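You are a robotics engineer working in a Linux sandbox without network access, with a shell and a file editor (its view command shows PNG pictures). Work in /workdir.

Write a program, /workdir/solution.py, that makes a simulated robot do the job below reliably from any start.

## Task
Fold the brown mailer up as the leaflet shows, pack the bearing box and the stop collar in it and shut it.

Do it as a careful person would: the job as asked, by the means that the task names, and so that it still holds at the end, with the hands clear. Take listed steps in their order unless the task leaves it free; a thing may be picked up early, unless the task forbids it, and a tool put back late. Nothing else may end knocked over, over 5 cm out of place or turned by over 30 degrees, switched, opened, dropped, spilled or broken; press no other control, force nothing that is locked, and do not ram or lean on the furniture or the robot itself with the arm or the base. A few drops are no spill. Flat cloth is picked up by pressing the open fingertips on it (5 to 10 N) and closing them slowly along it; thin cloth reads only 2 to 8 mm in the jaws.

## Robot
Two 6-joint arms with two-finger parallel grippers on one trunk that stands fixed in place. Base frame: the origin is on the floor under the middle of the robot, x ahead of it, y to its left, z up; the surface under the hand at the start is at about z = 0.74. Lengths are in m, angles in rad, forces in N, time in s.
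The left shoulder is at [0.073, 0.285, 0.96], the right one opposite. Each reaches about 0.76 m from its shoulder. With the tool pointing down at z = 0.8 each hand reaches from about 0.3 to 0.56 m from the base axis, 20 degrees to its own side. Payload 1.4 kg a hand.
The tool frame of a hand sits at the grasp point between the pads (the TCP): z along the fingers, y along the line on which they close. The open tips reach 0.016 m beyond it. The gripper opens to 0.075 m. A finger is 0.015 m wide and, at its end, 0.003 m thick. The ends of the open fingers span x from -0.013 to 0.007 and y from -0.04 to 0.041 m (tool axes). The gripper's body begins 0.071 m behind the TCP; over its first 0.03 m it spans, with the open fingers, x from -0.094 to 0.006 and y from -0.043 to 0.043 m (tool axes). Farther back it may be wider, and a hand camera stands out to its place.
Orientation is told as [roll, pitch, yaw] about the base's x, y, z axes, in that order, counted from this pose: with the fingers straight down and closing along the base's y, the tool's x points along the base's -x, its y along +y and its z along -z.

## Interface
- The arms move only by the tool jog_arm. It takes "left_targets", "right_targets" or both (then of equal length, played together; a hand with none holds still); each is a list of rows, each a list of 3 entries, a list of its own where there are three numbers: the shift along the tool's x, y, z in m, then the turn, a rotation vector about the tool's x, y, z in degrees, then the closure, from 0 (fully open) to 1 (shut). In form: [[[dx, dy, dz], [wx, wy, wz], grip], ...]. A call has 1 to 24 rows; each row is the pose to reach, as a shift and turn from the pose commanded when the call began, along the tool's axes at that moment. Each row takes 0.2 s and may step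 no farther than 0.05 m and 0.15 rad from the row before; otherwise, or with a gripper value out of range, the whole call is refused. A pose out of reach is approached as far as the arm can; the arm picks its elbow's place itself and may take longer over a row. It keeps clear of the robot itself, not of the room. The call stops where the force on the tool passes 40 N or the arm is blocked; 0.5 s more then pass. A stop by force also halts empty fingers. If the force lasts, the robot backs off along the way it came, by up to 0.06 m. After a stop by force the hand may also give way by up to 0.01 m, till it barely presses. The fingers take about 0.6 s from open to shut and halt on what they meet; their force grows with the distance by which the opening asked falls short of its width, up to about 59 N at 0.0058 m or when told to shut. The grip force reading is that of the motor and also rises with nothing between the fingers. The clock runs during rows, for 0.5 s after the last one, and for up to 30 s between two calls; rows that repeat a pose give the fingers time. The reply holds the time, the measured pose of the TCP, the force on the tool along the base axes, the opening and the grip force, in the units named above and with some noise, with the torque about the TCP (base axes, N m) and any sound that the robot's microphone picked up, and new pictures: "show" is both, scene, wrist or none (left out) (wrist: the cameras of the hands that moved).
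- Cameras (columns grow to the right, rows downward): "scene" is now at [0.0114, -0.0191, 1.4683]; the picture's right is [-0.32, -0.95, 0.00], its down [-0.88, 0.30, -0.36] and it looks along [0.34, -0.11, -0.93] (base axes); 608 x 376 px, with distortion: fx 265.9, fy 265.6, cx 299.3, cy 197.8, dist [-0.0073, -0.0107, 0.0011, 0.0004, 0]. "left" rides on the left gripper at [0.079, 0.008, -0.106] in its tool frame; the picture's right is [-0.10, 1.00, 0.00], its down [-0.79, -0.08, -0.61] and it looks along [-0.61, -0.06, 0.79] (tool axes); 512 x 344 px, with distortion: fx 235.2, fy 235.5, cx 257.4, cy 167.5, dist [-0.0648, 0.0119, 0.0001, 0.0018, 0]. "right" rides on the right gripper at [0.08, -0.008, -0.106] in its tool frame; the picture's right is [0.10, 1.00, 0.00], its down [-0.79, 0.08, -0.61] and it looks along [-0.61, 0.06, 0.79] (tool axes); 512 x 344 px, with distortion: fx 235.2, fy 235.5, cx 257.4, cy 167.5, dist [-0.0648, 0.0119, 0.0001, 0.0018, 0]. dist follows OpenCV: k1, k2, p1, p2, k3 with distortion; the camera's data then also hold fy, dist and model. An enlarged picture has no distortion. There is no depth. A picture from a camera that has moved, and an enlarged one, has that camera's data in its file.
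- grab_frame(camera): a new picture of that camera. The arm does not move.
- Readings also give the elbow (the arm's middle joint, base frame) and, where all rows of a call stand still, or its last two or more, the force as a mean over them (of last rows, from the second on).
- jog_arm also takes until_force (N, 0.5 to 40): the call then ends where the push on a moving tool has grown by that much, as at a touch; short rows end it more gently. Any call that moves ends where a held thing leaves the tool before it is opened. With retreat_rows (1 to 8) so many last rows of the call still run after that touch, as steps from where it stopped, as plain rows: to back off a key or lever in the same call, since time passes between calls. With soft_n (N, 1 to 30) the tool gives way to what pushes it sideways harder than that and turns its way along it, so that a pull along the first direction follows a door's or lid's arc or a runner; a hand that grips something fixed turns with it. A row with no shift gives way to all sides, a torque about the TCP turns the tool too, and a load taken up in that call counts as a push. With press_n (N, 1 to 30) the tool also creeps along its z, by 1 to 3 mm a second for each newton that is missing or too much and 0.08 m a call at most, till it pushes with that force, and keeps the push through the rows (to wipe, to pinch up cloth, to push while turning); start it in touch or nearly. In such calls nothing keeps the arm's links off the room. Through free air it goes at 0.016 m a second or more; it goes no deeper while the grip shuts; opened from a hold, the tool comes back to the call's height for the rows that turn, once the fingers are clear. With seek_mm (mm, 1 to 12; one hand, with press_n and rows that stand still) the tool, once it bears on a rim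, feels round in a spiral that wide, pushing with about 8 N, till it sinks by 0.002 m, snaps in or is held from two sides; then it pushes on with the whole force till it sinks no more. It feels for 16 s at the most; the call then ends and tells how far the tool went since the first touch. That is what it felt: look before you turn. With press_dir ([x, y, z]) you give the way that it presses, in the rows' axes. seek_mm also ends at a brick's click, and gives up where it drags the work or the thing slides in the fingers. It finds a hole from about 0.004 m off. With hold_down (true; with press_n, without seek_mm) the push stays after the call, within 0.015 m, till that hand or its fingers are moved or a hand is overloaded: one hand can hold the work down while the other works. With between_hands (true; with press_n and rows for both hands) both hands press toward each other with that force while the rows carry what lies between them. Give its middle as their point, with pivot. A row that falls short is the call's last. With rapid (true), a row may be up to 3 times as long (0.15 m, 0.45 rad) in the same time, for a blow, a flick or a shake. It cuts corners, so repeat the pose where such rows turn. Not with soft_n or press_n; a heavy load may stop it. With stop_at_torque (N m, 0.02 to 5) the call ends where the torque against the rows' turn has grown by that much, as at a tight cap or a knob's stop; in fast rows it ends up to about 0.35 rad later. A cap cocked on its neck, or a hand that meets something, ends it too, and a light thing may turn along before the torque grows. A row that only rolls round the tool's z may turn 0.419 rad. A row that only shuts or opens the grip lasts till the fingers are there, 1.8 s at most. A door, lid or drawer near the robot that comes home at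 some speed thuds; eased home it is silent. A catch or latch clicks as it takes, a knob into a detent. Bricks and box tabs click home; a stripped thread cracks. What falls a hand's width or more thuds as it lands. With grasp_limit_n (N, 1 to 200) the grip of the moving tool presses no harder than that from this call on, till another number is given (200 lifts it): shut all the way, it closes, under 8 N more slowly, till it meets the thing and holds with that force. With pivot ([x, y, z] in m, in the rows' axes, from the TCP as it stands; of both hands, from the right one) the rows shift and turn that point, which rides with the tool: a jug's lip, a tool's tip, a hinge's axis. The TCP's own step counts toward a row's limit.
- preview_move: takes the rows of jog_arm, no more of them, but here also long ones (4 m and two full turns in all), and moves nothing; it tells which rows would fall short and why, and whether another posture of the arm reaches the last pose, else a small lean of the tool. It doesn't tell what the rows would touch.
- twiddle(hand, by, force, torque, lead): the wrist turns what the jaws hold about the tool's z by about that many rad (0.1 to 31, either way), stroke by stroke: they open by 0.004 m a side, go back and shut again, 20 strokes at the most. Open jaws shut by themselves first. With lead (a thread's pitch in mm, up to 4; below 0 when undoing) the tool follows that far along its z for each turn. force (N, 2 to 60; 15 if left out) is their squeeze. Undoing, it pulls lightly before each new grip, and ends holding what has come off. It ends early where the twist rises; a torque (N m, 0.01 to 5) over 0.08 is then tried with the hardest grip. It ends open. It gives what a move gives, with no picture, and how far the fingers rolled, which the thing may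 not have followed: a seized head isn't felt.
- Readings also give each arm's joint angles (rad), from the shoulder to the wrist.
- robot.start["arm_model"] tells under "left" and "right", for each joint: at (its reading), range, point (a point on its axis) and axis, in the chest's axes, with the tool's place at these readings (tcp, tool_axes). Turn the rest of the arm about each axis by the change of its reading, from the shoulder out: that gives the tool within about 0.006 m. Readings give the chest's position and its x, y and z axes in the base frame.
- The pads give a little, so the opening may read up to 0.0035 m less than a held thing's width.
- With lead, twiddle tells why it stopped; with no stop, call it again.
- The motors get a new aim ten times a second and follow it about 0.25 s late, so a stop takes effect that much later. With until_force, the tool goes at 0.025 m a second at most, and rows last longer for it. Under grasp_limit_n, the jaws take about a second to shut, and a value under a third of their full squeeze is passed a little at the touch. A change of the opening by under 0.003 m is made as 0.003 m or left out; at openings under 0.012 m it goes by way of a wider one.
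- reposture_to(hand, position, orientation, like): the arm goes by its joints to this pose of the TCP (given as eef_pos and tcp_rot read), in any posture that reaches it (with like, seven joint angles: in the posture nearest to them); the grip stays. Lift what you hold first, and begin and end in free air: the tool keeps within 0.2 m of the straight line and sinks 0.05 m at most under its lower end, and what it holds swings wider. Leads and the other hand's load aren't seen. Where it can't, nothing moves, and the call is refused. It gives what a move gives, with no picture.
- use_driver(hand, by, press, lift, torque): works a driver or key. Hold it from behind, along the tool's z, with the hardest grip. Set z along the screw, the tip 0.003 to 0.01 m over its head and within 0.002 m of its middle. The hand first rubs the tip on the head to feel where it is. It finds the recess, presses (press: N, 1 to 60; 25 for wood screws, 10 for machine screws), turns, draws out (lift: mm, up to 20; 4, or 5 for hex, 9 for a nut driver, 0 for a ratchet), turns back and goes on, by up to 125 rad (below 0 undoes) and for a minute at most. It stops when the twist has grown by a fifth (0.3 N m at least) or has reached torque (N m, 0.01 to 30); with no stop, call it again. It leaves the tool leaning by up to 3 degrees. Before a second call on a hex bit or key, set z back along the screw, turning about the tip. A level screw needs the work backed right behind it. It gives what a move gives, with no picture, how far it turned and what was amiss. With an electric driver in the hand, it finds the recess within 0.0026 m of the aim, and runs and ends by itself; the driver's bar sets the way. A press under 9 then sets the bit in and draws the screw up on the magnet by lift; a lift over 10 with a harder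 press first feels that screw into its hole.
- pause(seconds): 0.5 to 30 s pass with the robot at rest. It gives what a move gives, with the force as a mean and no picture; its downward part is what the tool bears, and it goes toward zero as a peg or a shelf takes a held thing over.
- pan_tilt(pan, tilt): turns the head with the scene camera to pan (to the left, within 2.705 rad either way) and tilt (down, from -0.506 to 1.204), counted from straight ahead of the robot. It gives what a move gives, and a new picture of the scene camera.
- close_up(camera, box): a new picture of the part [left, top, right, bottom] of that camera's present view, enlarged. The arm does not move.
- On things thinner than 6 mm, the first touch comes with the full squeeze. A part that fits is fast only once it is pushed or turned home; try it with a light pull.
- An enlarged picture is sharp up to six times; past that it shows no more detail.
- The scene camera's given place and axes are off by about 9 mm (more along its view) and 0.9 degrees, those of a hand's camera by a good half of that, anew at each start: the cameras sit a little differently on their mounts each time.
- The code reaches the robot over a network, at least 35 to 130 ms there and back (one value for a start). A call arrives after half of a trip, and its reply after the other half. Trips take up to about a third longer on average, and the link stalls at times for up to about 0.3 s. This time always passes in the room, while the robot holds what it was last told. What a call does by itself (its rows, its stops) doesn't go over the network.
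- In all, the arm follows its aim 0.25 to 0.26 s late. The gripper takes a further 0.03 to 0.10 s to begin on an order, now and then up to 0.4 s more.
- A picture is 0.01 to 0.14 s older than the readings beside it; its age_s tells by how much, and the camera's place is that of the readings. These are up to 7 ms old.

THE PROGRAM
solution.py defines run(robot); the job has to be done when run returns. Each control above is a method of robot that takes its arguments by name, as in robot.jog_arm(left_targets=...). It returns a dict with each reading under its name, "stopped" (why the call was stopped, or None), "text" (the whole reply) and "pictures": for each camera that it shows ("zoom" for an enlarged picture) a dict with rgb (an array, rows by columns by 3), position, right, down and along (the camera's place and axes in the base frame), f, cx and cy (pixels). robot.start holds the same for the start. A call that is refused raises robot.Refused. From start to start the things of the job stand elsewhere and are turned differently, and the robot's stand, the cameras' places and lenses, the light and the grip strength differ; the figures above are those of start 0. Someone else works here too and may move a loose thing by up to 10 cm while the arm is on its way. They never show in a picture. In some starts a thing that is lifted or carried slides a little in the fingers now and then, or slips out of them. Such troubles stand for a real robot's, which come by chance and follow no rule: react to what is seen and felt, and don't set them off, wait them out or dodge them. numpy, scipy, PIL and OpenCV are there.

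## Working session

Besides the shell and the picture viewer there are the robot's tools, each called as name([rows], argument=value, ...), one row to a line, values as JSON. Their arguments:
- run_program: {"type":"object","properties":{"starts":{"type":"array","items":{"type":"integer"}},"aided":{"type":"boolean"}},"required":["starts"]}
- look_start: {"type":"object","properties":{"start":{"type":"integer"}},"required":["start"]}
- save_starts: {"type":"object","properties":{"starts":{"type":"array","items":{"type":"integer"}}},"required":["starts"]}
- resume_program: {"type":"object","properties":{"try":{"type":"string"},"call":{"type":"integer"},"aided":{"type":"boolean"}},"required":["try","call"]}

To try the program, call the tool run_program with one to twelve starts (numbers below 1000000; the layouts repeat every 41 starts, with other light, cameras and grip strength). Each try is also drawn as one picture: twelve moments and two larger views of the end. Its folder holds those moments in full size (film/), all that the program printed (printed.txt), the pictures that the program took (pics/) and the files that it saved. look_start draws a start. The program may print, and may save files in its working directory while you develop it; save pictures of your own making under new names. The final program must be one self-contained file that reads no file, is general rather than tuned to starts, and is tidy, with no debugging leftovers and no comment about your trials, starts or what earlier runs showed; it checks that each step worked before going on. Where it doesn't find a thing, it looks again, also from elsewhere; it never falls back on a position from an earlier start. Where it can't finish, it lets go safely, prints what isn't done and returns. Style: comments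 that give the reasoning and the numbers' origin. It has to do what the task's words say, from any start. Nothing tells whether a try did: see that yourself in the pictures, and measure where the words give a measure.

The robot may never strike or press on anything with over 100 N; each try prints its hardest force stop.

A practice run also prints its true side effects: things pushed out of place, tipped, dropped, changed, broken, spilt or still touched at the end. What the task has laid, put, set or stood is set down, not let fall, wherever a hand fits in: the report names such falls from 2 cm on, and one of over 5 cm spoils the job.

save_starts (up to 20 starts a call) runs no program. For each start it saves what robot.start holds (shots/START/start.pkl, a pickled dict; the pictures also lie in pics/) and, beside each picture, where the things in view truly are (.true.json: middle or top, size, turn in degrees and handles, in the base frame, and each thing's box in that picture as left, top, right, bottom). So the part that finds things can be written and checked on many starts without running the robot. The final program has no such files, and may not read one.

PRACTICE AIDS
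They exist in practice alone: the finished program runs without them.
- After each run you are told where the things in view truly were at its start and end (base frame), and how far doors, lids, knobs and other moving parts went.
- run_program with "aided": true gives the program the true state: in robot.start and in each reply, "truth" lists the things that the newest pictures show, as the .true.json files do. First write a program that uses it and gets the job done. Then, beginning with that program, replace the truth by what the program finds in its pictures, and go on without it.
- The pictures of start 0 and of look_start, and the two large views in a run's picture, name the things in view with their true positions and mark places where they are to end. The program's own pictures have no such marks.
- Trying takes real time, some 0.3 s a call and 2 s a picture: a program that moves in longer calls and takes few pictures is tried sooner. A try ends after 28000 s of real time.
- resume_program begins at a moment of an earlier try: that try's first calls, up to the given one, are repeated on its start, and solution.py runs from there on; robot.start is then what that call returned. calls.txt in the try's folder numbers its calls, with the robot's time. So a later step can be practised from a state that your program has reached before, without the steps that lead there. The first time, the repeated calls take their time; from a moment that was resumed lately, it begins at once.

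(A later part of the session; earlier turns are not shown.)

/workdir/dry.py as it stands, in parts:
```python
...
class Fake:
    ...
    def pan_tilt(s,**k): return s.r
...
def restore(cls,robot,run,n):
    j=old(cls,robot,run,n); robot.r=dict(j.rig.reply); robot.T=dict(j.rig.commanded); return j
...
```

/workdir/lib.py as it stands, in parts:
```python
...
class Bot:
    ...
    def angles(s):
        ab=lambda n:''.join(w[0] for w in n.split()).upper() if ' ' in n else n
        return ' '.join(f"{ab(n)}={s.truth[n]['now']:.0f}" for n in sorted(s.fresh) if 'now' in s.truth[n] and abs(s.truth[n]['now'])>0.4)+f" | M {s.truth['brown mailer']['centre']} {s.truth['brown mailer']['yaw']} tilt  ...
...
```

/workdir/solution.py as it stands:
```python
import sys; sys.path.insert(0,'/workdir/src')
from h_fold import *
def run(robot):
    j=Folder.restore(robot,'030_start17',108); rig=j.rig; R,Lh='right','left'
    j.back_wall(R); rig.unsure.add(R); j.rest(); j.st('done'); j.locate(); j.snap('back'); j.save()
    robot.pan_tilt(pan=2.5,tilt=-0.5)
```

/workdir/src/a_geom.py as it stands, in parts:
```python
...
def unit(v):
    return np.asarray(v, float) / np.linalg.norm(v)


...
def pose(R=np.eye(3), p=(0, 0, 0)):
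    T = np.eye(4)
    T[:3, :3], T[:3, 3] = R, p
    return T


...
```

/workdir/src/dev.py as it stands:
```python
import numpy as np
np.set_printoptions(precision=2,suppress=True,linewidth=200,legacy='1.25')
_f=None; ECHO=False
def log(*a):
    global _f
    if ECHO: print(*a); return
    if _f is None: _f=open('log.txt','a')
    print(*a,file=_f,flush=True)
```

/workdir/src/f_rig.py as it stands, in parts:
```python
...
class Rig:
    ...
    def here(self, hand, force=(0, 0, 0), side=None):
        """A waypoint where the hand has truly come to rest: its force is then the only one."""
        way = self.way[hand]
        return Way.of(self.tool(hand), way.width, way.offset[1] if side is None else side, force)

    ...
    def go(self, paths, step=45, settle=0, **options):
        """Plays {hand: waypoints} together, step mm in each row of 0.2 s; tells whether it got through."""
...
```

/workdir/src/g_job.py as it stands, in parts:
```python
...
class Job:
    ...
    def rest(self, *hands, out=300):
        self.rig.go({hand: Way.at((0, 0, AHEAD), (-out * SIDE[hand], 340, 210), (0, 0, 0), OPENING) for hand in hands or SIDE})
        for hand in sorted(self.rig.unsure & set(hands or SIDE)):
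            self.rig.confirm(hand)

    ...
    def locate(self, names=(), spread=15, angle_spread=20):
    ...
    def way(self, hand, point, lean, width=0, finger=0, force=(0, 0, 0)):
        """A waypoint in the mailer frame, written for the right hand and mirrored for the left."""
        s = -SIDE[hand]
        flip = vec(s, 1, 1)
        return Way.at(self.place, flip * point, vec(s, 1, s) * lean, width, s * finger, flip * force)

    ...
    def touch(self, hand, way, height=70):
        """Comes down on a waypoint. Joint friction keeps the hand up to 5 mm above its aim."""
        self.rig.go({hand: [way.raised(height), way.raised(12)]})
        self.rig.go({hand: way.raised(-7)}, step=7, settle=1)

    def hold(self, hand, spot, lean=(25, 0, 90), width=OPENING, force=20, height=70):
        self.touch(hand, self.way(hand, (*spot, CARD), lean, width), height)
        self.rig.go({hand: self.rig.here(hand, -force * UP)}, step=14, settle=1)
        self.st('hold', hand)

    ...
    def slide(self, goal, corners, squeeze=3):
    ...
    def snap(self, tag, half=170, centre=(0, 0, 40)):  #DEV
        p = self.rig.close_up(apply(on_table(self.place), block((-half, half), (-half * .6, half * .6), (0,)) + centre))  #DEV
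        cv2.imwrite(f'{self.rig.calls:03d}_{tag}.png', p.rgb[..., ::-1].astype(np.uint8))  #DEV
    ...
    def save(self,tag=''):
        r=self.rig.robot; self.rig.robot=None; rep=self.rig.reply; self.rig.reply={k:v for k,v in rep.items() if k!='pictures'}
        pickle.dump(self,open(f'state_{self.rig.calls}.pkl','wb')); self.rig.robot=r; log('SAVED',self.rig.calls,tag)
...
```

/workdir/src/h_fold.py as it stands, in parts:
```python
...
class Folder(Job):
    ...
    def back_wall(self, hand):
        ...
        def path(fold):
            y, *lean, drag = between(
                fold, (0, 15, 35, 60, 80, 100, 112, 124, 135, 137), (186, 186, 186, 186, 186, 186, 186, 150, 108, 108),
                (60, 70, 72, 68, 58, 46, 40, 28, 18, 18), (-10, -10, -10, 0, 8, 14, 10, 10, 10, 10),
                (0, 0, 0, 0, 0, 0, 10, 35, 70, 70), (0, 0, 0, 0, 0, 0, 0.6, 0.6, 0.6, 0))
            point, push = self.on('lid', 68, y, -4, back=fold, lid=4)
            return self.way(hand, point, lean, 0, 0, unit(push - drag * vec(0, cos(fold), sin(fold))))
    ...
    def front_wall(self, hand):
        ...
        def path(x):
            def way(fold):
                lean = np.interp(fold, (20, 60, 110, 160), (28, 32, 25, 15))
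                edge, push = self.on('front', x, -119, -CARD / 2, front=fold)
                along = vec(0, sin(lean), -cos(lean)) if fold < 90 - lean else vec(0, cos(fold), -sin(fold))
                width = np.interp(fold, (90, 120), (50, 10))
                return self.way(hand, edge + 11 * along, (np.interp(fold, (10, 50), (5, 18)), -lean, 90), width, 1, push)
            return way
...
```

```bash
cd /workdir; cat src/c_mailer.py src/a_geom.py | grep -v '^$'; cat dry.py rr chk.py
```

```text
from b_arm import *  #DEV
# ---------------------------------------------------------------- the mailer
def arc(x, y, radius, start, end, count):
    return [(x + radius * cos(a), y + radius * sin(a)) for a in np.linspace(start, end, count)]
def mirrored(half):
    return half + [(-x, y) for x, y in half[::-1]]
# The die cut, measured in enlarged pictures of the flat blank. The mailer frame has its
# origin under the middle of the base, x to the right, y toward the lid and z up.
CARD = 3.0
WALL_Y = 56.5       # creases of the front and back wall
WALL = 63.0         # height of all walls
EAR_X, EAR = 90.0, 51.0
SIDE_X = 93.3       # crease of an outer side wall
INNER_X, INNER = 163.0, 60.0
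LID_Y, WING_X, TUCK_Y = 119.5, 82.0, 229.2
def cut_panels():
    """name: (parent, point on its crease, direction in which it lies from there, outline)"""
    panels = {
        'base': (None, (0, 0), (0, 0), mirrored([(SIDE_X, -WALL_Y), (SIDE_X, WALL_Y)])),
        'front': ('base', (0, -WALL_Y), (0, -1),
                  mirrored([(EAR_X, -WALL_Y), (EAR_X, -119)] + arc(0, -119, 11, 0, 75, 4))),
        'back': ('base', (0, WALL_Y), (0, 1), mirrored([(EAR_X, WALL_Y), (EAR_X, LID_Y)])),
        'lid': ('back', (0, LID_Y), (0, 1), mirrored([(WING_X, LID_Y), (WING_X, TUCK_Y)])),
        'tuck': ('lid', (0, TUCK_Y), (0, 1), mirrored([(76.5, TUCK_Y)] + arc(56.5, 266, 20, 0, 90, 5)))}
    ear = [(90, 59.5), (137, 59.5), (141, 63), (141, 103), (117, 116.5), (90, 117.5)]
    inner = [(163, 53.5), (223, 50.5), (223, 40), (226, 38), (226, 20), (223, 18)]
    for s, side in ((1, 'right '), (-1, 'left ')):
        for name, parent, x, outline in (
                ('back ear', 'back', EAR_X, ear),
                ('front ear', 'front', EAR_X, [(x, -y) for x, y in ear]),
                ('outer', 'base', SIDE_X, [(93.3, -57.5), (156.3, -57.5), (156.3, 57.5), (93.3, 57.5)]),
                ('top', side + 'outer', SIDE_X + WALL, [(156.3, -57.5), (163, -57.5), (163, 57.5), (156.3, 57.5)]),
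                ('inner', side + 'top', INNER_X, inner + [(x, -y) for x, y in inner[::-1]]),
                ('wing', 'lid', WING_X, [(82, 123), (90, 123), (106, 130), (122, 144), (131, 157), (134.5, 168),
                                         (134.5, 205), (82, 222.5)])):
            panels[side + name] = (parent, (s * x, 0), (s, 0), [(s * x, y) for x, y in outline])
    return panels
PANELS = cut_panels()
def panel_poses(angles):
    """For each panel, the pose that takes its flat outline to the mailer frame.
    The creases lie in the middle of the card, which is z = 0 of the flat outline."""
    poses = {}
    for name, (parent, crease, way, _) in PANELS.items():
        if parent is None:
            poses[name] = pose(p=CARD / 2 * UP)
            continue
        fold, crease = angles.get(name, 0), vec(*crease, 0)
        R = turn(1, -fold * way[0]) if way[0] else turn(0, fold * way[1])
        poses[name] = poses[parent] @ pose(R, crease - R @ crease)
    return poses
def edge_samples(outline, step=7):
    """Points along an outline, with the outward normal at each."""
    corners = np.array(outline, float)
    following = np.roll(corners, -1, 0)
    hand = np.sign(np.sum(corners[:, 0] * following[:, 1] - corners[:, 1] * following[:, 0]))
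    points, normals = [], []
    for a, b in zip(corners, following):
        count = int(round(np.linalg.norm(b - a) / step))
        along = unit(b - a)
        points += [(*(a + (b - a) * (i + 0.5) / count), 0) for i in range(count)]
        normals += [(hand * along[1], -hand * along[0], 0)] * count
    return np.array(points), np.array(normals)
def dense_outline(outline, step=25):
    """The outline in short pieces, which stay straight enough under a lens's distortion."""
    corners = [vec(x, y, 0) for x, y in outline]
    return np.vstack([np.linspace(a, b, int(np.linalg.norm(b - a) / step) + 1, endpoint=False)
                      for a, b in zip(corners, corners[1:] + corners[:1])])
EDGES = {name: edge_samples(panel[3]) for name, panel in PANELS.items()}
RINGS = {name: dense_outline(panel[3]) for name, panel in PANELS.items()}
from dev import log  #DEV
from functools import lru_cache
import cv2
import numpy as np
from scipy.optimize import least_squares
from scipy.spatial.transform import Rotation
TABLE = 740.0                       # height of the bench top in the base frame
SIDE = {'left': 1, 'right': -1}     # sign of each shoulder's y in the base frame
OTHER = {'left': 'right', 'right': 'left'}
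UP = np.array([0.0, 0.0, 1.0])
class Failed(Exception):
    """A step did not work out and cannot be repeated with any hope."""
# ---------------------------------------------------------------- geometry
def vec(*v):
    return np.array(v, float)
def unit(v):
    return np.asarray(v, float) / np.linalg.norm(v)
def sin(deg):
    return np.sin(np.radians(deg))
def cos(deg):
    return np.cos(np.radians(deg))
def angle(y, x):
    return np.degrees(np.arctan2(y, x))
def wrap(deg):
    return (deg + 180) % 360 - 180
def turn(axis, deg):
    """Rotation about axis 0, 1 or 2."""
    i, j = (axis + 1) % 3, (axis + 2) % 3
    R = np.eye(3)
    R[i, i] = R[j, j] = cos(deg)
    R[j, i] = sin(deg)
    R[i, j] = -R[j, i]
    return R
def rot(v):
    return Rotation.from_rotvec(v, degrees=True).as_matrix()
def rotvec(R):
    return Rotation.from_matrix(R).as_rotvec(degrees=True)
def pose(R=np.eye(3), p=(0, 0, 0)):
    T = np.eye(4)
    T[:3, :3], T[:3, 3] = R, p
    return T
def inverse(T):
    return pose(T[:3, :3].T, -T[:3, :3].T @ T[:3, 3])
def apply(T, points):
    """Points taken through a pose, or through each of many poses."""
    points = np.asarray(points, float)
    return points @ np.swapaxes(T[..., :3, :3], -1, -2) + (T[..., None, :3, 3] if points.ndim > 1 else T[..., :3, 3])
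def nudge(v):
    """Pose of a small shift v[:3] and turn v[3:6]."""
    return pose(rot(v[3:6]), v[:3])
def as_nudge(T):
    return np.r_[T[:3, 3], rotvec(T[:3, :3])]
def on_table(place):
    """Pose of a thing that lies on the bench at place = (x, y, yaw), or of many."""
    x, y, yaw = np.moveaxis(np.asarray(place, float), -1, 0)
    T = np.tile(pose(p=TABLE * UP), x.shape + (1, 1))
    T[..., 0, 0] = T[..., 1, 1] = cos(yaw)
    T[..., 1, 0], T[..., 0, 1], T[..., 0, 3], T[..., 1, 3] = sin(yaw), -sin(yaw), x, y
    return T
def block(xs, ys, zs):
    return np.array([(x, y, z) for x in xs for y in ys for z in zs], float)
#!/usr/bin/env python3
"""dry.py [start]: runs solution.py on a kinematic fake robot (no pictures) to catch errors, REACH and NEAR."""
import sys,os,pickle,runpy; sys.path.insert(0,'/workdir/src'); os.makedirs('/tmp/dry',exist_ok=True)
import dev; dev.ECHO=True
from g_job import *
import g_job,f_rig
class Fake:
    Refused=Exception
    def __init__(s,start): s.start=start; s.r=dict(start); s.arms={h:Arm(h) for h in SIDE}; s.T={h:s.arms[h].chain(s.arms[h].joints(start))[0] for h in SIDE}
    def jog_arm(s,**k):
        r=dict(s.r,stopped=None,text='',truth=[])
        for h in SIDE:
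            rows=k.get(h+'_targets')
            if not rows: continue
            assert len(rows)<=24; prev=np.eye(4)
            for sh,w,g in rows:
                N=nudge(np.r_[1000*np.array(sh),w]); d=as_nudge(inverse(prev)@N); assert np.linalg.norm(d[:3])<=50 and np.linalg.norm(d[3:])<=8.59,d; prev=N
            s.T[h]=s.T[h]@N; q=s.arms[h].solve(s.T[h])[0]; k_=-SIDE[h]
            r[h+'_joint angles']=np.radians([k_*q[0],q[1],0,q[2],q[3],k_*q[4]+90,k_*q[5]]); r[h+'_grip_width']=.075*(1-g) if g<1 else getattr(s,'held',0)
            r[h+'_contact_force']=r[h+'_mean force']=[0,0,0]
        r['t']=s.r['t']+.2*len(rows or k.get('left_targets'))+.7; s.r=r; return r
    def pause(s,**k): return s.r
    reposture_to=pause
    def pan_tilt(s,**k): return s.r
st=pickle.load(open(f'/workdir/shots/{sys.argv[1] if len(sys.argv)>1 else 17}/start.pkl','rb')); fake=Fake(st)
old=Job.restore.__func__
def restore(cls,robot,run,n):
    j=old(cls,robot,run,n); robot.r=dict(j.rig.reply); robot.T=dict(j.rig.commanded); return j
Job.restore=classmethod(restore)
for n in ('cop','snap','peek','st','save','locate'): setattr(Job,n,lambda *a,**k:None)
Job.dry=True; Fake.held=0.07; Rig.tool=lambda s,h:s.way[h].pose
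os.chdir('/tmp/dry'); runpy.run_path('/workdir/solution.py')['run'](fake); print('dry ok, t=%.0f'%fake.r['t'])
#!/bin/bash
# rr [nlines] [nruns]: log of the newest run(s)
for d in $(ls -dt /workdir/runs/*/ | head -${2:-1} | sort); do echo $d; tr -s ' ' < $d/log.txt | sed 's/\[ /[/g; s/ \]/]/g; s/\. / /g; s/\.\]/]/g' | grep -v -E "${X:-^NOTHING}" | tail -${1:-60}; done; date +%d.%H:%M
"""offline: clearance of a hand (Way) from the card, table, shelf, joint limits"""
import sys; sys.path.insert(0,'/workdir/src'); sys.path.insert(0,'/workdir')
from plan import *
from h_fold import *
import pickle
def load(run,n,cls=Folder):
    j=pickle.load(open(f'/workdir/runs/{run}/state_{n}.pkl','rb')); j.__class__=cls; return j
def ab(n): return ''.join(w[0] for w in n.split()).upper() if ' ' in n else n
def clear(j,hand,way,A,t0=12,skip=(),other=None,top=3):
    F=inverse(on_table(j.place)); H=apply(F@way.pose,handpts(int(round(way.width)))); tip=apply(F,way.point)
    t=np.linalg.norm(H-tip,axis=1); out=[]; tree=cKDTree(H[t>t0]); tt=t[t>t0]
    for n,T in panel_poses(A).items():
        if n in skip: continue
        d,i=tree.query(apply(T,FILL[n][::2]),distance_upper_bound=40); k=d.argmin()
        if np.isfinite(d[k]): out.append((d[k]-1.5,f'{ab(n)}={d[k]-1.5:.0f}@{tt[i[k]]:.0f}'))
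    W=apply(way.pose,handpts(int(round(way.width))))
    sh=np.linalg.norm(np.maximum(np.maximum(SHELF.min(0)-W,W-SHELF.max(0)),0),axis=1).min()
    s=' '.join(o[1] for o in sorted(out)[:top])+f' | tab={H[t>50,2].min():.0f} ik={j.rig.arms[hand].margin(way.pose):.0f}'+(f' shelf={sh:.0f}' if sh<40 else '')
    if other is not None:
        s+=f' hands={cKDTree(apply(other.pose,handpts(int(round(other.width))))).query(W)[0].min():.0f}'
    return f'{tip.round().astype(int)} {attitude_of(F[:3,:3]@way.pose[:3,:3]).round().astype(int)} '+s
```

```bash
cd /workdir; cat src/b_arm.py | grep -v '^$'; ./rr 40 1
```

```text
from a_geom import *  #DEV
# ---------------------------------------------------------------- the arms
# Link lengths and joint ranges are those of robot.start["arm_model"].
JOINT_AXES = (2, 1, 1, 1, 0, 2)
LINKS = np.array([(20, 0, 0), (0, 0, 264), (-60, 0, 245), (0, 0, 74), (0, 0, 0), (44, 0, 166.3)])
JOINT_LOW = vec(-148, -88, 2, -88, -88, -118)
JOINT_HIGH = vec(148, 118, 175, 88, 88, 118)
TOOL_DOWN = np.diag([-1.0, 1.0, -1.0])     # roll, pitch and yaw count from here
OPENING = 75.0
TIP = 16.0                                 # the fingertips lie this far beyond the TCP
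# Give of the joints in rad per N m, measured by pressing on the bench: the motors'
# springs, which the readings show, and the gears behind them, which they do not.
MOTOR_GIVE = 1 / vec(80, 80, 80, 10, 10, 10)
GEAR_GIVE = vec(0.0005, 0.0005, 0.002, 0.01, 0.015, 0.02)
# What is calibrated for an arm, with its usual value and spread: six joint zeros,
# shift and tilt of the shoulder, shift and tilt of the hand camera on its mount.
ARM_USUAL = np.r_[np.zeros(6), 0, 0, -4, 0, -1.1, 0, np.zeros(6)]
ARM_SPREAD = vec(1.2, 1.2, 1.7, 2.3, 1.7, 1.5, 9, 4, 5, 0.3, 0.6, 0.3, 4, 4, 4, 0.4, 0.4, 0.4)
class Arm:
    """Kinematics of one arm, and the link between its readings and its true pose."""
    def __init__(self, name):
        self.name = name
        self.shoulder = vec(60, 300 * SIDE[name], 960)
        self.errors = ARM_USUAL.copy()
    def joints(self, reply):
        """The six real joints out of the seven that are read, the same way round on both arms."""
        j, s = np.degrees(reply[self.name + '_joint angles']), -SIDE[self.name]
        return vec(s * j[0], j[1], j[3], j[4], s * (j[5] - 90), s * j[6])
    def chain(self, q):
        """Tool pose, and a point on each joint's axis with that axis."""
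        p, R, points, axes = self.shoulder, np.eye(3), [], []
        for axis, joint, link in zip(JOINT_AXES, q, LINKS):
            points.append(p)
            axes.append(R[:, axis])
            R = R @ turn(axis, joint)
            p = p + R @ link
        return pose(R, p), np.array(points), np.array(axes)
    def solve(self, T):
        """Joint angles for tool poses (one or many), and the degrees left to the nearest limit."""
        R = T[..., :3, :3]
        x, y, z = np.moveaxis(T[..., :3, 3] - R @ LINKS[5] - self.shoulder, -1, 0)
        swing = angle(y, x)
        c, s = cos(swing)[..., None], sin(swing)[..., None]
        ahead, aside = c * R[..., 0, :] + s * R[..., 1, :], c * R[..., 1, :] - s * R[..., 0, :]
        pitch = angle(ahead[..., 2], R[..., 2, 2]) % 360
        out = np.hypot(x, y) - LINKS[0, 0] - LINKS[3, 2] * sin(pitch)
        up = z - LINKS[3, 2] * cos(pitch)
        a, b = LINKS[1, 2], np.linalg.norm(LINKS[2])
        stretch = (out ** 2 + up ** 2 - a ** 2 - b ** 2) / (2 * a * b)
        bend = np.degrees(np.arccos(np.clip(stretch, -1, 1)))
        lean = angle(out, up) - angle(b * sin(bend), a + b * cos(bend))
        elbow = bend + angle(-LINKS[2, 0], LINKS[2, 2])
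        q = np.stack([swing, lean, elbow, wrap(pitch - lean - elbow),
                      np.degrees(np.arcsin(np.clip(-aside[..., 2], -1, 1))), angle(aside[..., 0], aside[..., 1])], -1)
        straight = bend - 15 - 100 * np.maximum(abs(stretch) - 1, 0)    # a straight elbow is a limit too
        return q, np.minimum(np.minimum(q - JOINT_LOW, JOINT_HIGH - q).min(-1), straight)
    def mounting(self, errors):
        return pose(p=self.shoulder) @ nudge(errors[6:12]) @ pose(p=-self.shoulder)
    def torques(self, q, point, force):
        _, points, axes = self.chain(q)
        return np.cross(axes, point - points) @ force / 1000
    def true_pose(self, q, errors=None, load=None, at=TIP * UP):
        """Where the tool truly is at the readings q, with the force load on its point at."""
        errors = self.errors if errors is None else errors
        if load is not None:
            q = q + np.degrees(GEAR_GIVE * self.torques(q, apply(self.chain(q)[0], at), load))
        return self.mounting(errors) @ self.chain(q + errors[:6])[0]
    def margin(self, T):
        q, left = self.solve(inverse(self.mounting(self.errors)) @ T)
        q = q - self.errors[:6]
        return np.minimum(left, np.minimum(q - JOINT_LOW, JOINT_HIGH - q).min(-1))
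    def aim(self, T, point=None, force=None):
        """The pose to command so that the tool truly stands at T and pushes with force at point."""
        q = self.solve(inverse(self.mounting(self.errors)) @ T)[0]
        if force is not None:
            q = q + np.degrees((MOTOR_GIVE + GEAR_GIVE) * self.torques(q, point, force))
        return self.chain(q - self.errors[:6])[0]
    def solids(self, q, width):
        """Hand and links as convex point sets in the base frame, a little oversize."""
        T, points, _ = self.chain(q + self.errors[:6])
        parts = [apply(T, part) for part in hand_solids(width)]
        for a, b, r in ((1, 2, 55), (2, 3, 50), (3, 4, 42)):
            cube = block((-r, r), (-r, r), (-r, r))
            parts.append(np.vstack([points[a] + cube, points[b] + cube]))
        return [apply(self.mounting(self.errors), part) for part in parts]
def hand_solids(width):
    """Fingers, rail, body and camera in tool axes, measured in pictures of the hand."""
    parts = []
    for s in (1, -1):
        # sections of a finger: height, its back edge and its thickness; the front edge is straight
        cuts = [block((back, 6), (s * width / 2, s * (width / 2 + thick)), (z,))
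                for z, back, thick in ((16, -6, 2.5), (0, -21, 5.5), (-14, -32, 7.5), (-50, -62, 26), (-64, -94, 26))]
        parts += [np.vstack(pair) for pair in zip(cuts, cuts[1:])]
    return parts + [block((-94, 6), (-46, 46), (-87, -62)), block((-74, -14), (-30, 30), (-190, -87)),
                    block((-14, 70), (-12, 12), (-133, -113)), block((62, 100), (-25, 25), (-135, -95))]
@lru_cache
def hand_points(width):
    """Corners of the hand's parts and of the wrist, and points between them, for clearance tests."""
    solids = hand_solids(width)
    parts = [solids[3], *solids[7:], block((-42, 42), (-42, 42), (-42, 42)) - LINKS[5]]
    return np.unique(np.vstack([((part[:, None] + part[None]) / 2).reshape(-1, 3) for part in parts]), axis=0)
SHELF = block((-200, 168), (-450, 450), (895, 922))     # the plate that carries the arms
/workdir/runs/044_start17/
110 touch cop -41 F [-1 -0.7 -3.9] tips [63.3 189.1 7.1] [138.3 189.2 3.7] w75.0 g 0.0 | M[339, -54, 742] -95.0
111 down cop -3 F [-9 2.3 -24] tips [64.6 189.9 6.6] [139.3 189.9 4.1] w74.7 g 0.1 | M[339, -54, 742] -95.0
112 down cop 13 F [-8.9 0.5 -24.8] tips [66.1 189.7 6.2] [140.8 189.6 4.1] w74.7 g 0.1 | M[339, -54, 742] -95.0
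113 closed cop 20 F [-8.4 0.7 -24.2] tips [66.9 189.6 6.3] [139.7 189.4 4.2] w72.9 g 5.6 | M[339, -54, 742] -95.0
114 tilted cop 32 F [-4.2 -12.8 -18.8] tips [67.8 187.9 9.4] [125.9 188.1 42] w66.6 g 8.3 | RLW=41 M[339, -54, 742] -95.0
STOP 120 stopped in row 13 (left hand): the arm was blocked (hand on something outside); the commanded pose is now the measured one
120 214s hold l [-13.9 -8.9 6] e[1 1 1] F[-0.5 -0.2 2.4] w0.0 | RLW=15 M[342, -58, 741] -95.0
NEAR 121 {'table right': 10}
121 218s under r [65 188.5 14.2] e[-1 3 6] F[1.6 -0.6 0.1] w0.0 | BW=3 lid=1 RLW=34 M[347, -51, 742] -84.0
122 219s bend 19 f2.0 r [68.8 178 43.1] e[1 2 -8] F[0.7 1.5 -2.1] w0.0 | BW=13 FW=2 lid=4 RLW=34 M[347, -53, 744] -84.0 tilt 2
123 220s bend 30 f3.0 r [70.2 166.5 66.4] e[2 2 -6] F[1 2.2 -2.5] w0.0 | BW=24 FW=4 lid=5 RLW=37 M[347, -53, 745] -84.0 tilt 4
124 222s bend 43 f3.9 r [72.3 147.8 86.6] e[4 -1 -5] F[1.3 2.5 -3] w0.0 | BW=40 FW=4 LOW=1 lid=5 RLW=39 M[347, -52, 746] -84.0 tilt 4
125 223s bend 57 f4.2 r [73.1 122 103.6] e[5 -5 -7] F[1.9 2.7 -2] w0.0 | BW=60 FW=3 LFE=1 LOW=1 lid=5 RLW=39 M[348, -51, 746] -83.0 tilt 3
126 225s bend 74 f4.1 r [69.2 90.4 123.2] e[1 -8 -1] F[1.5 1.6 -0.8] w0.0 | BW=79 FW=3 LFE=1 LOW=1 lid=5 RLW=19 M[343, -54, 745] -86.0 tilt 3
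127 226s bend 92 f3.2 r [69.2 52 126.9] e[1 -8 -4] F[0.2 0.5 -0.2] w0.0 | BW=70 FW=2 LFE=1 lid=5 RLW=19 M[317, -53, 743] -121.0 tilt 2
128 227s bend 107 f2.0 r [74.2 20.5 120] e[6 -4 -7] F[0.8 1.4 -1] w0.0 | BW=73 FW=2 LFE=1 lid=5 RLW=19 M[309, -48, 743] -138.0 tilt 1
133 238s hold l [-173 -9.3 0.8] e[-2 -5 -5] F[2.9 -2.5 26.5] w74.7 | BW=40 FW=1 lid=2 RLW=19 M[308, -41, 742] -134.0
134 240s bend 60 f0.5 r [68.3 118.8 111.2] e[0 -2 -3] F[-0.4 0.5 -0.6] w0.0 | BW=47 FW=1 LIW=1 LOW=-2 lid=2 RLW=19 M[308, -41, 743] -134.0 tilt 2
135 241s bend 73 f0.4 r [69.1 92.7 122.5] e[1 -3 -3] F[0.4 -2.7 -0.2] w0.0 | BW=52 FW=1 LIW=2 LOW=-2 lid=3 RLW=19 M[308, -41, 744] -134.0 tilt 2
136 242s bend 83 f0.1 r [70.2 71.5 128.3] e[2 4 -2] F[1.6 0.3 0.2] w0.0 | BW=56 FW=2 LFE=-1 LIW=2 LOW=-3 lid=3 RLW=19 M[308, -41, 745] -134.0 tilt 3
137 243s bend 94 f0.7 r [69.8 47.4 127.6] e[2 3 -3] F[0.7 1.4 -0.1] w0.0 | BW=62 FW=2 LFE=-2 LIW=3 LOW=-4 lid=3 RLW=19 M[308, -41, 746] -134.0 tilt 4
138 244s bend 105 f1.0 r [70.3 24.4 122.2] e[2 4 -4] F[1.2 2.2 -0.2] w0.0 | BW=68 FW=2 LFE=-3 LIW=3 LOW=-5 lid=3 RLW=19 M[308, -41, 746] -134.0 tilt 5
139 246s bend 118 f1.2 r [69.8 9.7 101.1] e[2 5 -3] F[0.2 1.3 -0.9] w0.0 | BW=72 FW=1 LFE=-3 LIW=2 LOW=-4 lid=5 RLW=19 M[307, -40, 745] -135.0 tilt 3
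140 248s bend 130 f1.2 r [71.3 14.7 57.4] e[3 1 -1] F[0.9 1.8 1] w0.0 | BW=76 FW=1 LFE=-2 LIW=2 LOW=-3 lid=6 RLW=19 M[307, -40, 744] -135.0 tilt 3
141 249s bend 142 f1.2 r [70.8 17.4 37.8] e[3 -1 1] F[1.7 0.5 0.7] w0.0 | BW=83 FW=1 LFE=-2 LIW=2 LOW=-3 lid=7 RLW=19 M[307, -40, 744] -135.0 tilt 3
28.04:39
```

```bash
cd /workdir; cat runs/033_start17/solution.py | head -30; python3 - <<'E'
import re
p='src/g_job.py'; s=open(p).read()
s=s.replace('''        self.touch(hand, self.way(hand, (*spot, CARD), lean, width), height)
        self.rig.go({hand: self.rig.here(hand, -force * UP)}, step=14, settle=1)
''','''        way = self.way(hand, (*spot, CARD), lean, width)
        self.touch(hand, way, height)
        while not self.rig.go({hand: self.rig.here(hand, force * unit(0.6 * way.pose[:3, 2] - UP))}, step=14, settle=1):
            force *= 0.8
''')
open(p,'w').write(s)
E
```

```text
import sys; sys.path.insert(0,'/workdir/src')
from h_fold import *
def run(robot):
    j=Folder.restore(robot,'031_start17',148); rig=j.rig; R,Lh='right','left'; j.angles={'back':71,'right wing':22}
    def P(pl,z,f): return {h:Way.at(pl,(-200*SIDE[h],-5,z),(-15*SIDE[h],0,-85*SIDE[h]),0,0,(0,0,-f)) for h in SIDE}
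    def go(*ps,**k): rig.go({h:[p[h] for p in ps] for h in SIDE},**k)
    g=vec(460,0,-90); go(P(j.place,70,0),P(j.place,12,0)); go(P(j.place,3,5),step=10,settle=1); go(P(g,3,5),step=10,settle=2); j.st('dragged'); go(P(g,20,0),P(g,80,0)); j.rest(); j.place=vec(435,-6,-91); j.locate(['back'],25); j.save()
    j.front_wall(R)
    j.rest(); j.locate(['front','back']); j.snap('end'); j.save(); robot.pan_tilt(pan=2.5,tilt=-0.5)
```

```bash
cd /workdir; cat > solution.py <<'E'
import sys; sys.path.insert(0,'/workdir/src')
from h_fold import *
def run(robot):
    j=Folder.restore(robot,'030_start17',108); rig=j.rig; R,Lh='right','left'
    j.back_wall(R); j.rest(); j.locate(['back']); j.snap('back'); j.save()
    if j.angles['back']>65:
        j.slide(vec(435,0,-90),{R:(146,-63,135),Lh:(-146,-63,45)}); j.rest(); j.locate(['back']); j.save()
        j.front_wall(R); j.rest(); j.locate(['back','front']); j.snap('front'); j.save()
    robot.pan_tilt(pan=2.5,tilt=-0.5)
E
./dry.py 2>&1 | tail
```

```text
NEAR 121 {'table right': 10}
dry ok, t=376
```

resume_program(try="030_start17", call=108, aided=true)

```text
start 17: the program ran to its end; ended at 377 s after 106 calls; force stops 0; side effects: none; picture: runs/045_start17/film.png
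truly, at the start (base frame, m): brown mailer middle [0.416, -0.052, 0.741], turned -105.0 degrees; bearing box middle [0.534, 0.222, 0.749], turned 45.0 degrees; brown mailer inside top [0.42, -0.053, 0.743], turned -105.0 degrees; stop collar middle [0.528, -0.239, 0.748], turned 26.0 degrees; brown mailer right inner wall middle [0.367, -0.24, 0.742], turned to -0.0 degrees (shut 90.0, open 0.0); brown mailer right wall top middle [0.376, -0.207, 0.742], turned to -0.0 degrees (shut 90.0, open 0.0); brown mailer right outer wall middle [0.385, -0.173, 0.742], turned to 0.0 degrees (shut 90.0, open 0.0); brown mailer right front ear middle [0.303, -0.141, 0.742], turned to 0.0 degrees (shut 90.0, open 0.0); brown mailer left inner wall middle [0.465, 0.136, 0.742], turned to 0.0 degrees (shut 90.0, open 0.0)
truly, at the end (base frame, m): brown mailer middle [0.451, -0.001, 0.742], turned -88.0 degrees; bearing box middle [0.431, 0.495, 0.749], turned 45.0 degrees; brown mailer inside top [0.455, -0.001, 0.743], turned -88.0 degrees; stop collar middle [0.423, -0.498, 0.748], turned 27.0 degrees; brown mailer left inner wall middle [0.446, 0.193, 0.742], turned to 0.4 degrees (shut 90.0, open 0.0); brown mailer left front ear middle [0.383, 0.111, 0.771], turned to -19.1 degrees (shut 90.0, open 0.0); brown mailer right front ear middle [0.389, -0.116, 0.771], turned to -19.1 degrees (shut 90.0, open 0.0); brown mailer right inner wall middle [0.457, -0.195, 0.742], turned to -0.0 degrees (shut 90.0, open 0.0); brown mailer left wall top middle [0.447, 0.159, 0.742], turned to -0.4 degrees (shut 90.0, open 0.0); brown mailer left lid wing middle [0.527, 0.106, 0.858], turned to -2.6 degrees (shut 90.0, open 0.0); brown mailer right wall top middle [0.456, -0.161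, 0.742], turned to -0.0 degrees (shut 90.0, open 0.0); brown mailer right lid wing middle [0.523, -0.103, 0.86], turned to 21.6 degrees (shut 90.0, open 0.0); brown mailer left outer wall middle [0.448, 0.124, 0.742], turned to 0.0 degrees (shut 90.0, open 0.0); brown mailer right outer wall middle [0.455, -0.126, 0.742], turned to 0.0 degrees (shut 90.0, open 0.0); brown mailer left back ear middle [0.524, 0.111, 0.769], turned to -35.5 degrees (shut 90.0, open 0.0); brown mailer right back ear middle [0.53, -0.109, 0.769], turned to -35.0 degrees (shut 90.0, open 0.0)
truly, parts that move: brown mailer right inner wall turns from 90 (shut) to 0 (open) degrees: -0 at the start, -0.2 to -0 on the way, -0 at the end; brown mailer right wall top turns from 90 (shut) to 0 (open) degrees: -0 at the start, -0.2 to -0 on the way, -0 at the end; brown mailer right outer wall turns from 90 (shut) to 0 (open) degrees: 0 at the start, 0 to 0.7 on the way, 0 at the end; brown mailer right front ear turns from 90 (shut) to 0 (open) degrees: 0 at the start, -42.4 to 0.3 on the way, -19.1 at the end; brown mailer left inner wall turns from 90 (shut) to 0 (open) degrees: 0 at the start, 0 to 1 on the way, 0.4 at the end; brown mailer right back ear turns from 90 (shut) to 0 (open) degrees: 0.1 at the start, -72.7 to 0.1 on the way, -35 at the end; brown mailer left wall top turns from 90 (shut) to 0 (open) degrees: 0.2 at the start, -0.5 to 0.9 on the way, -0.4 at the end; brown mailer right lid wing turns from 90 (shut) to 0 (open) degrees: 0 at the start, 0 to 47.6 on the way, 21.6 at the end
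```

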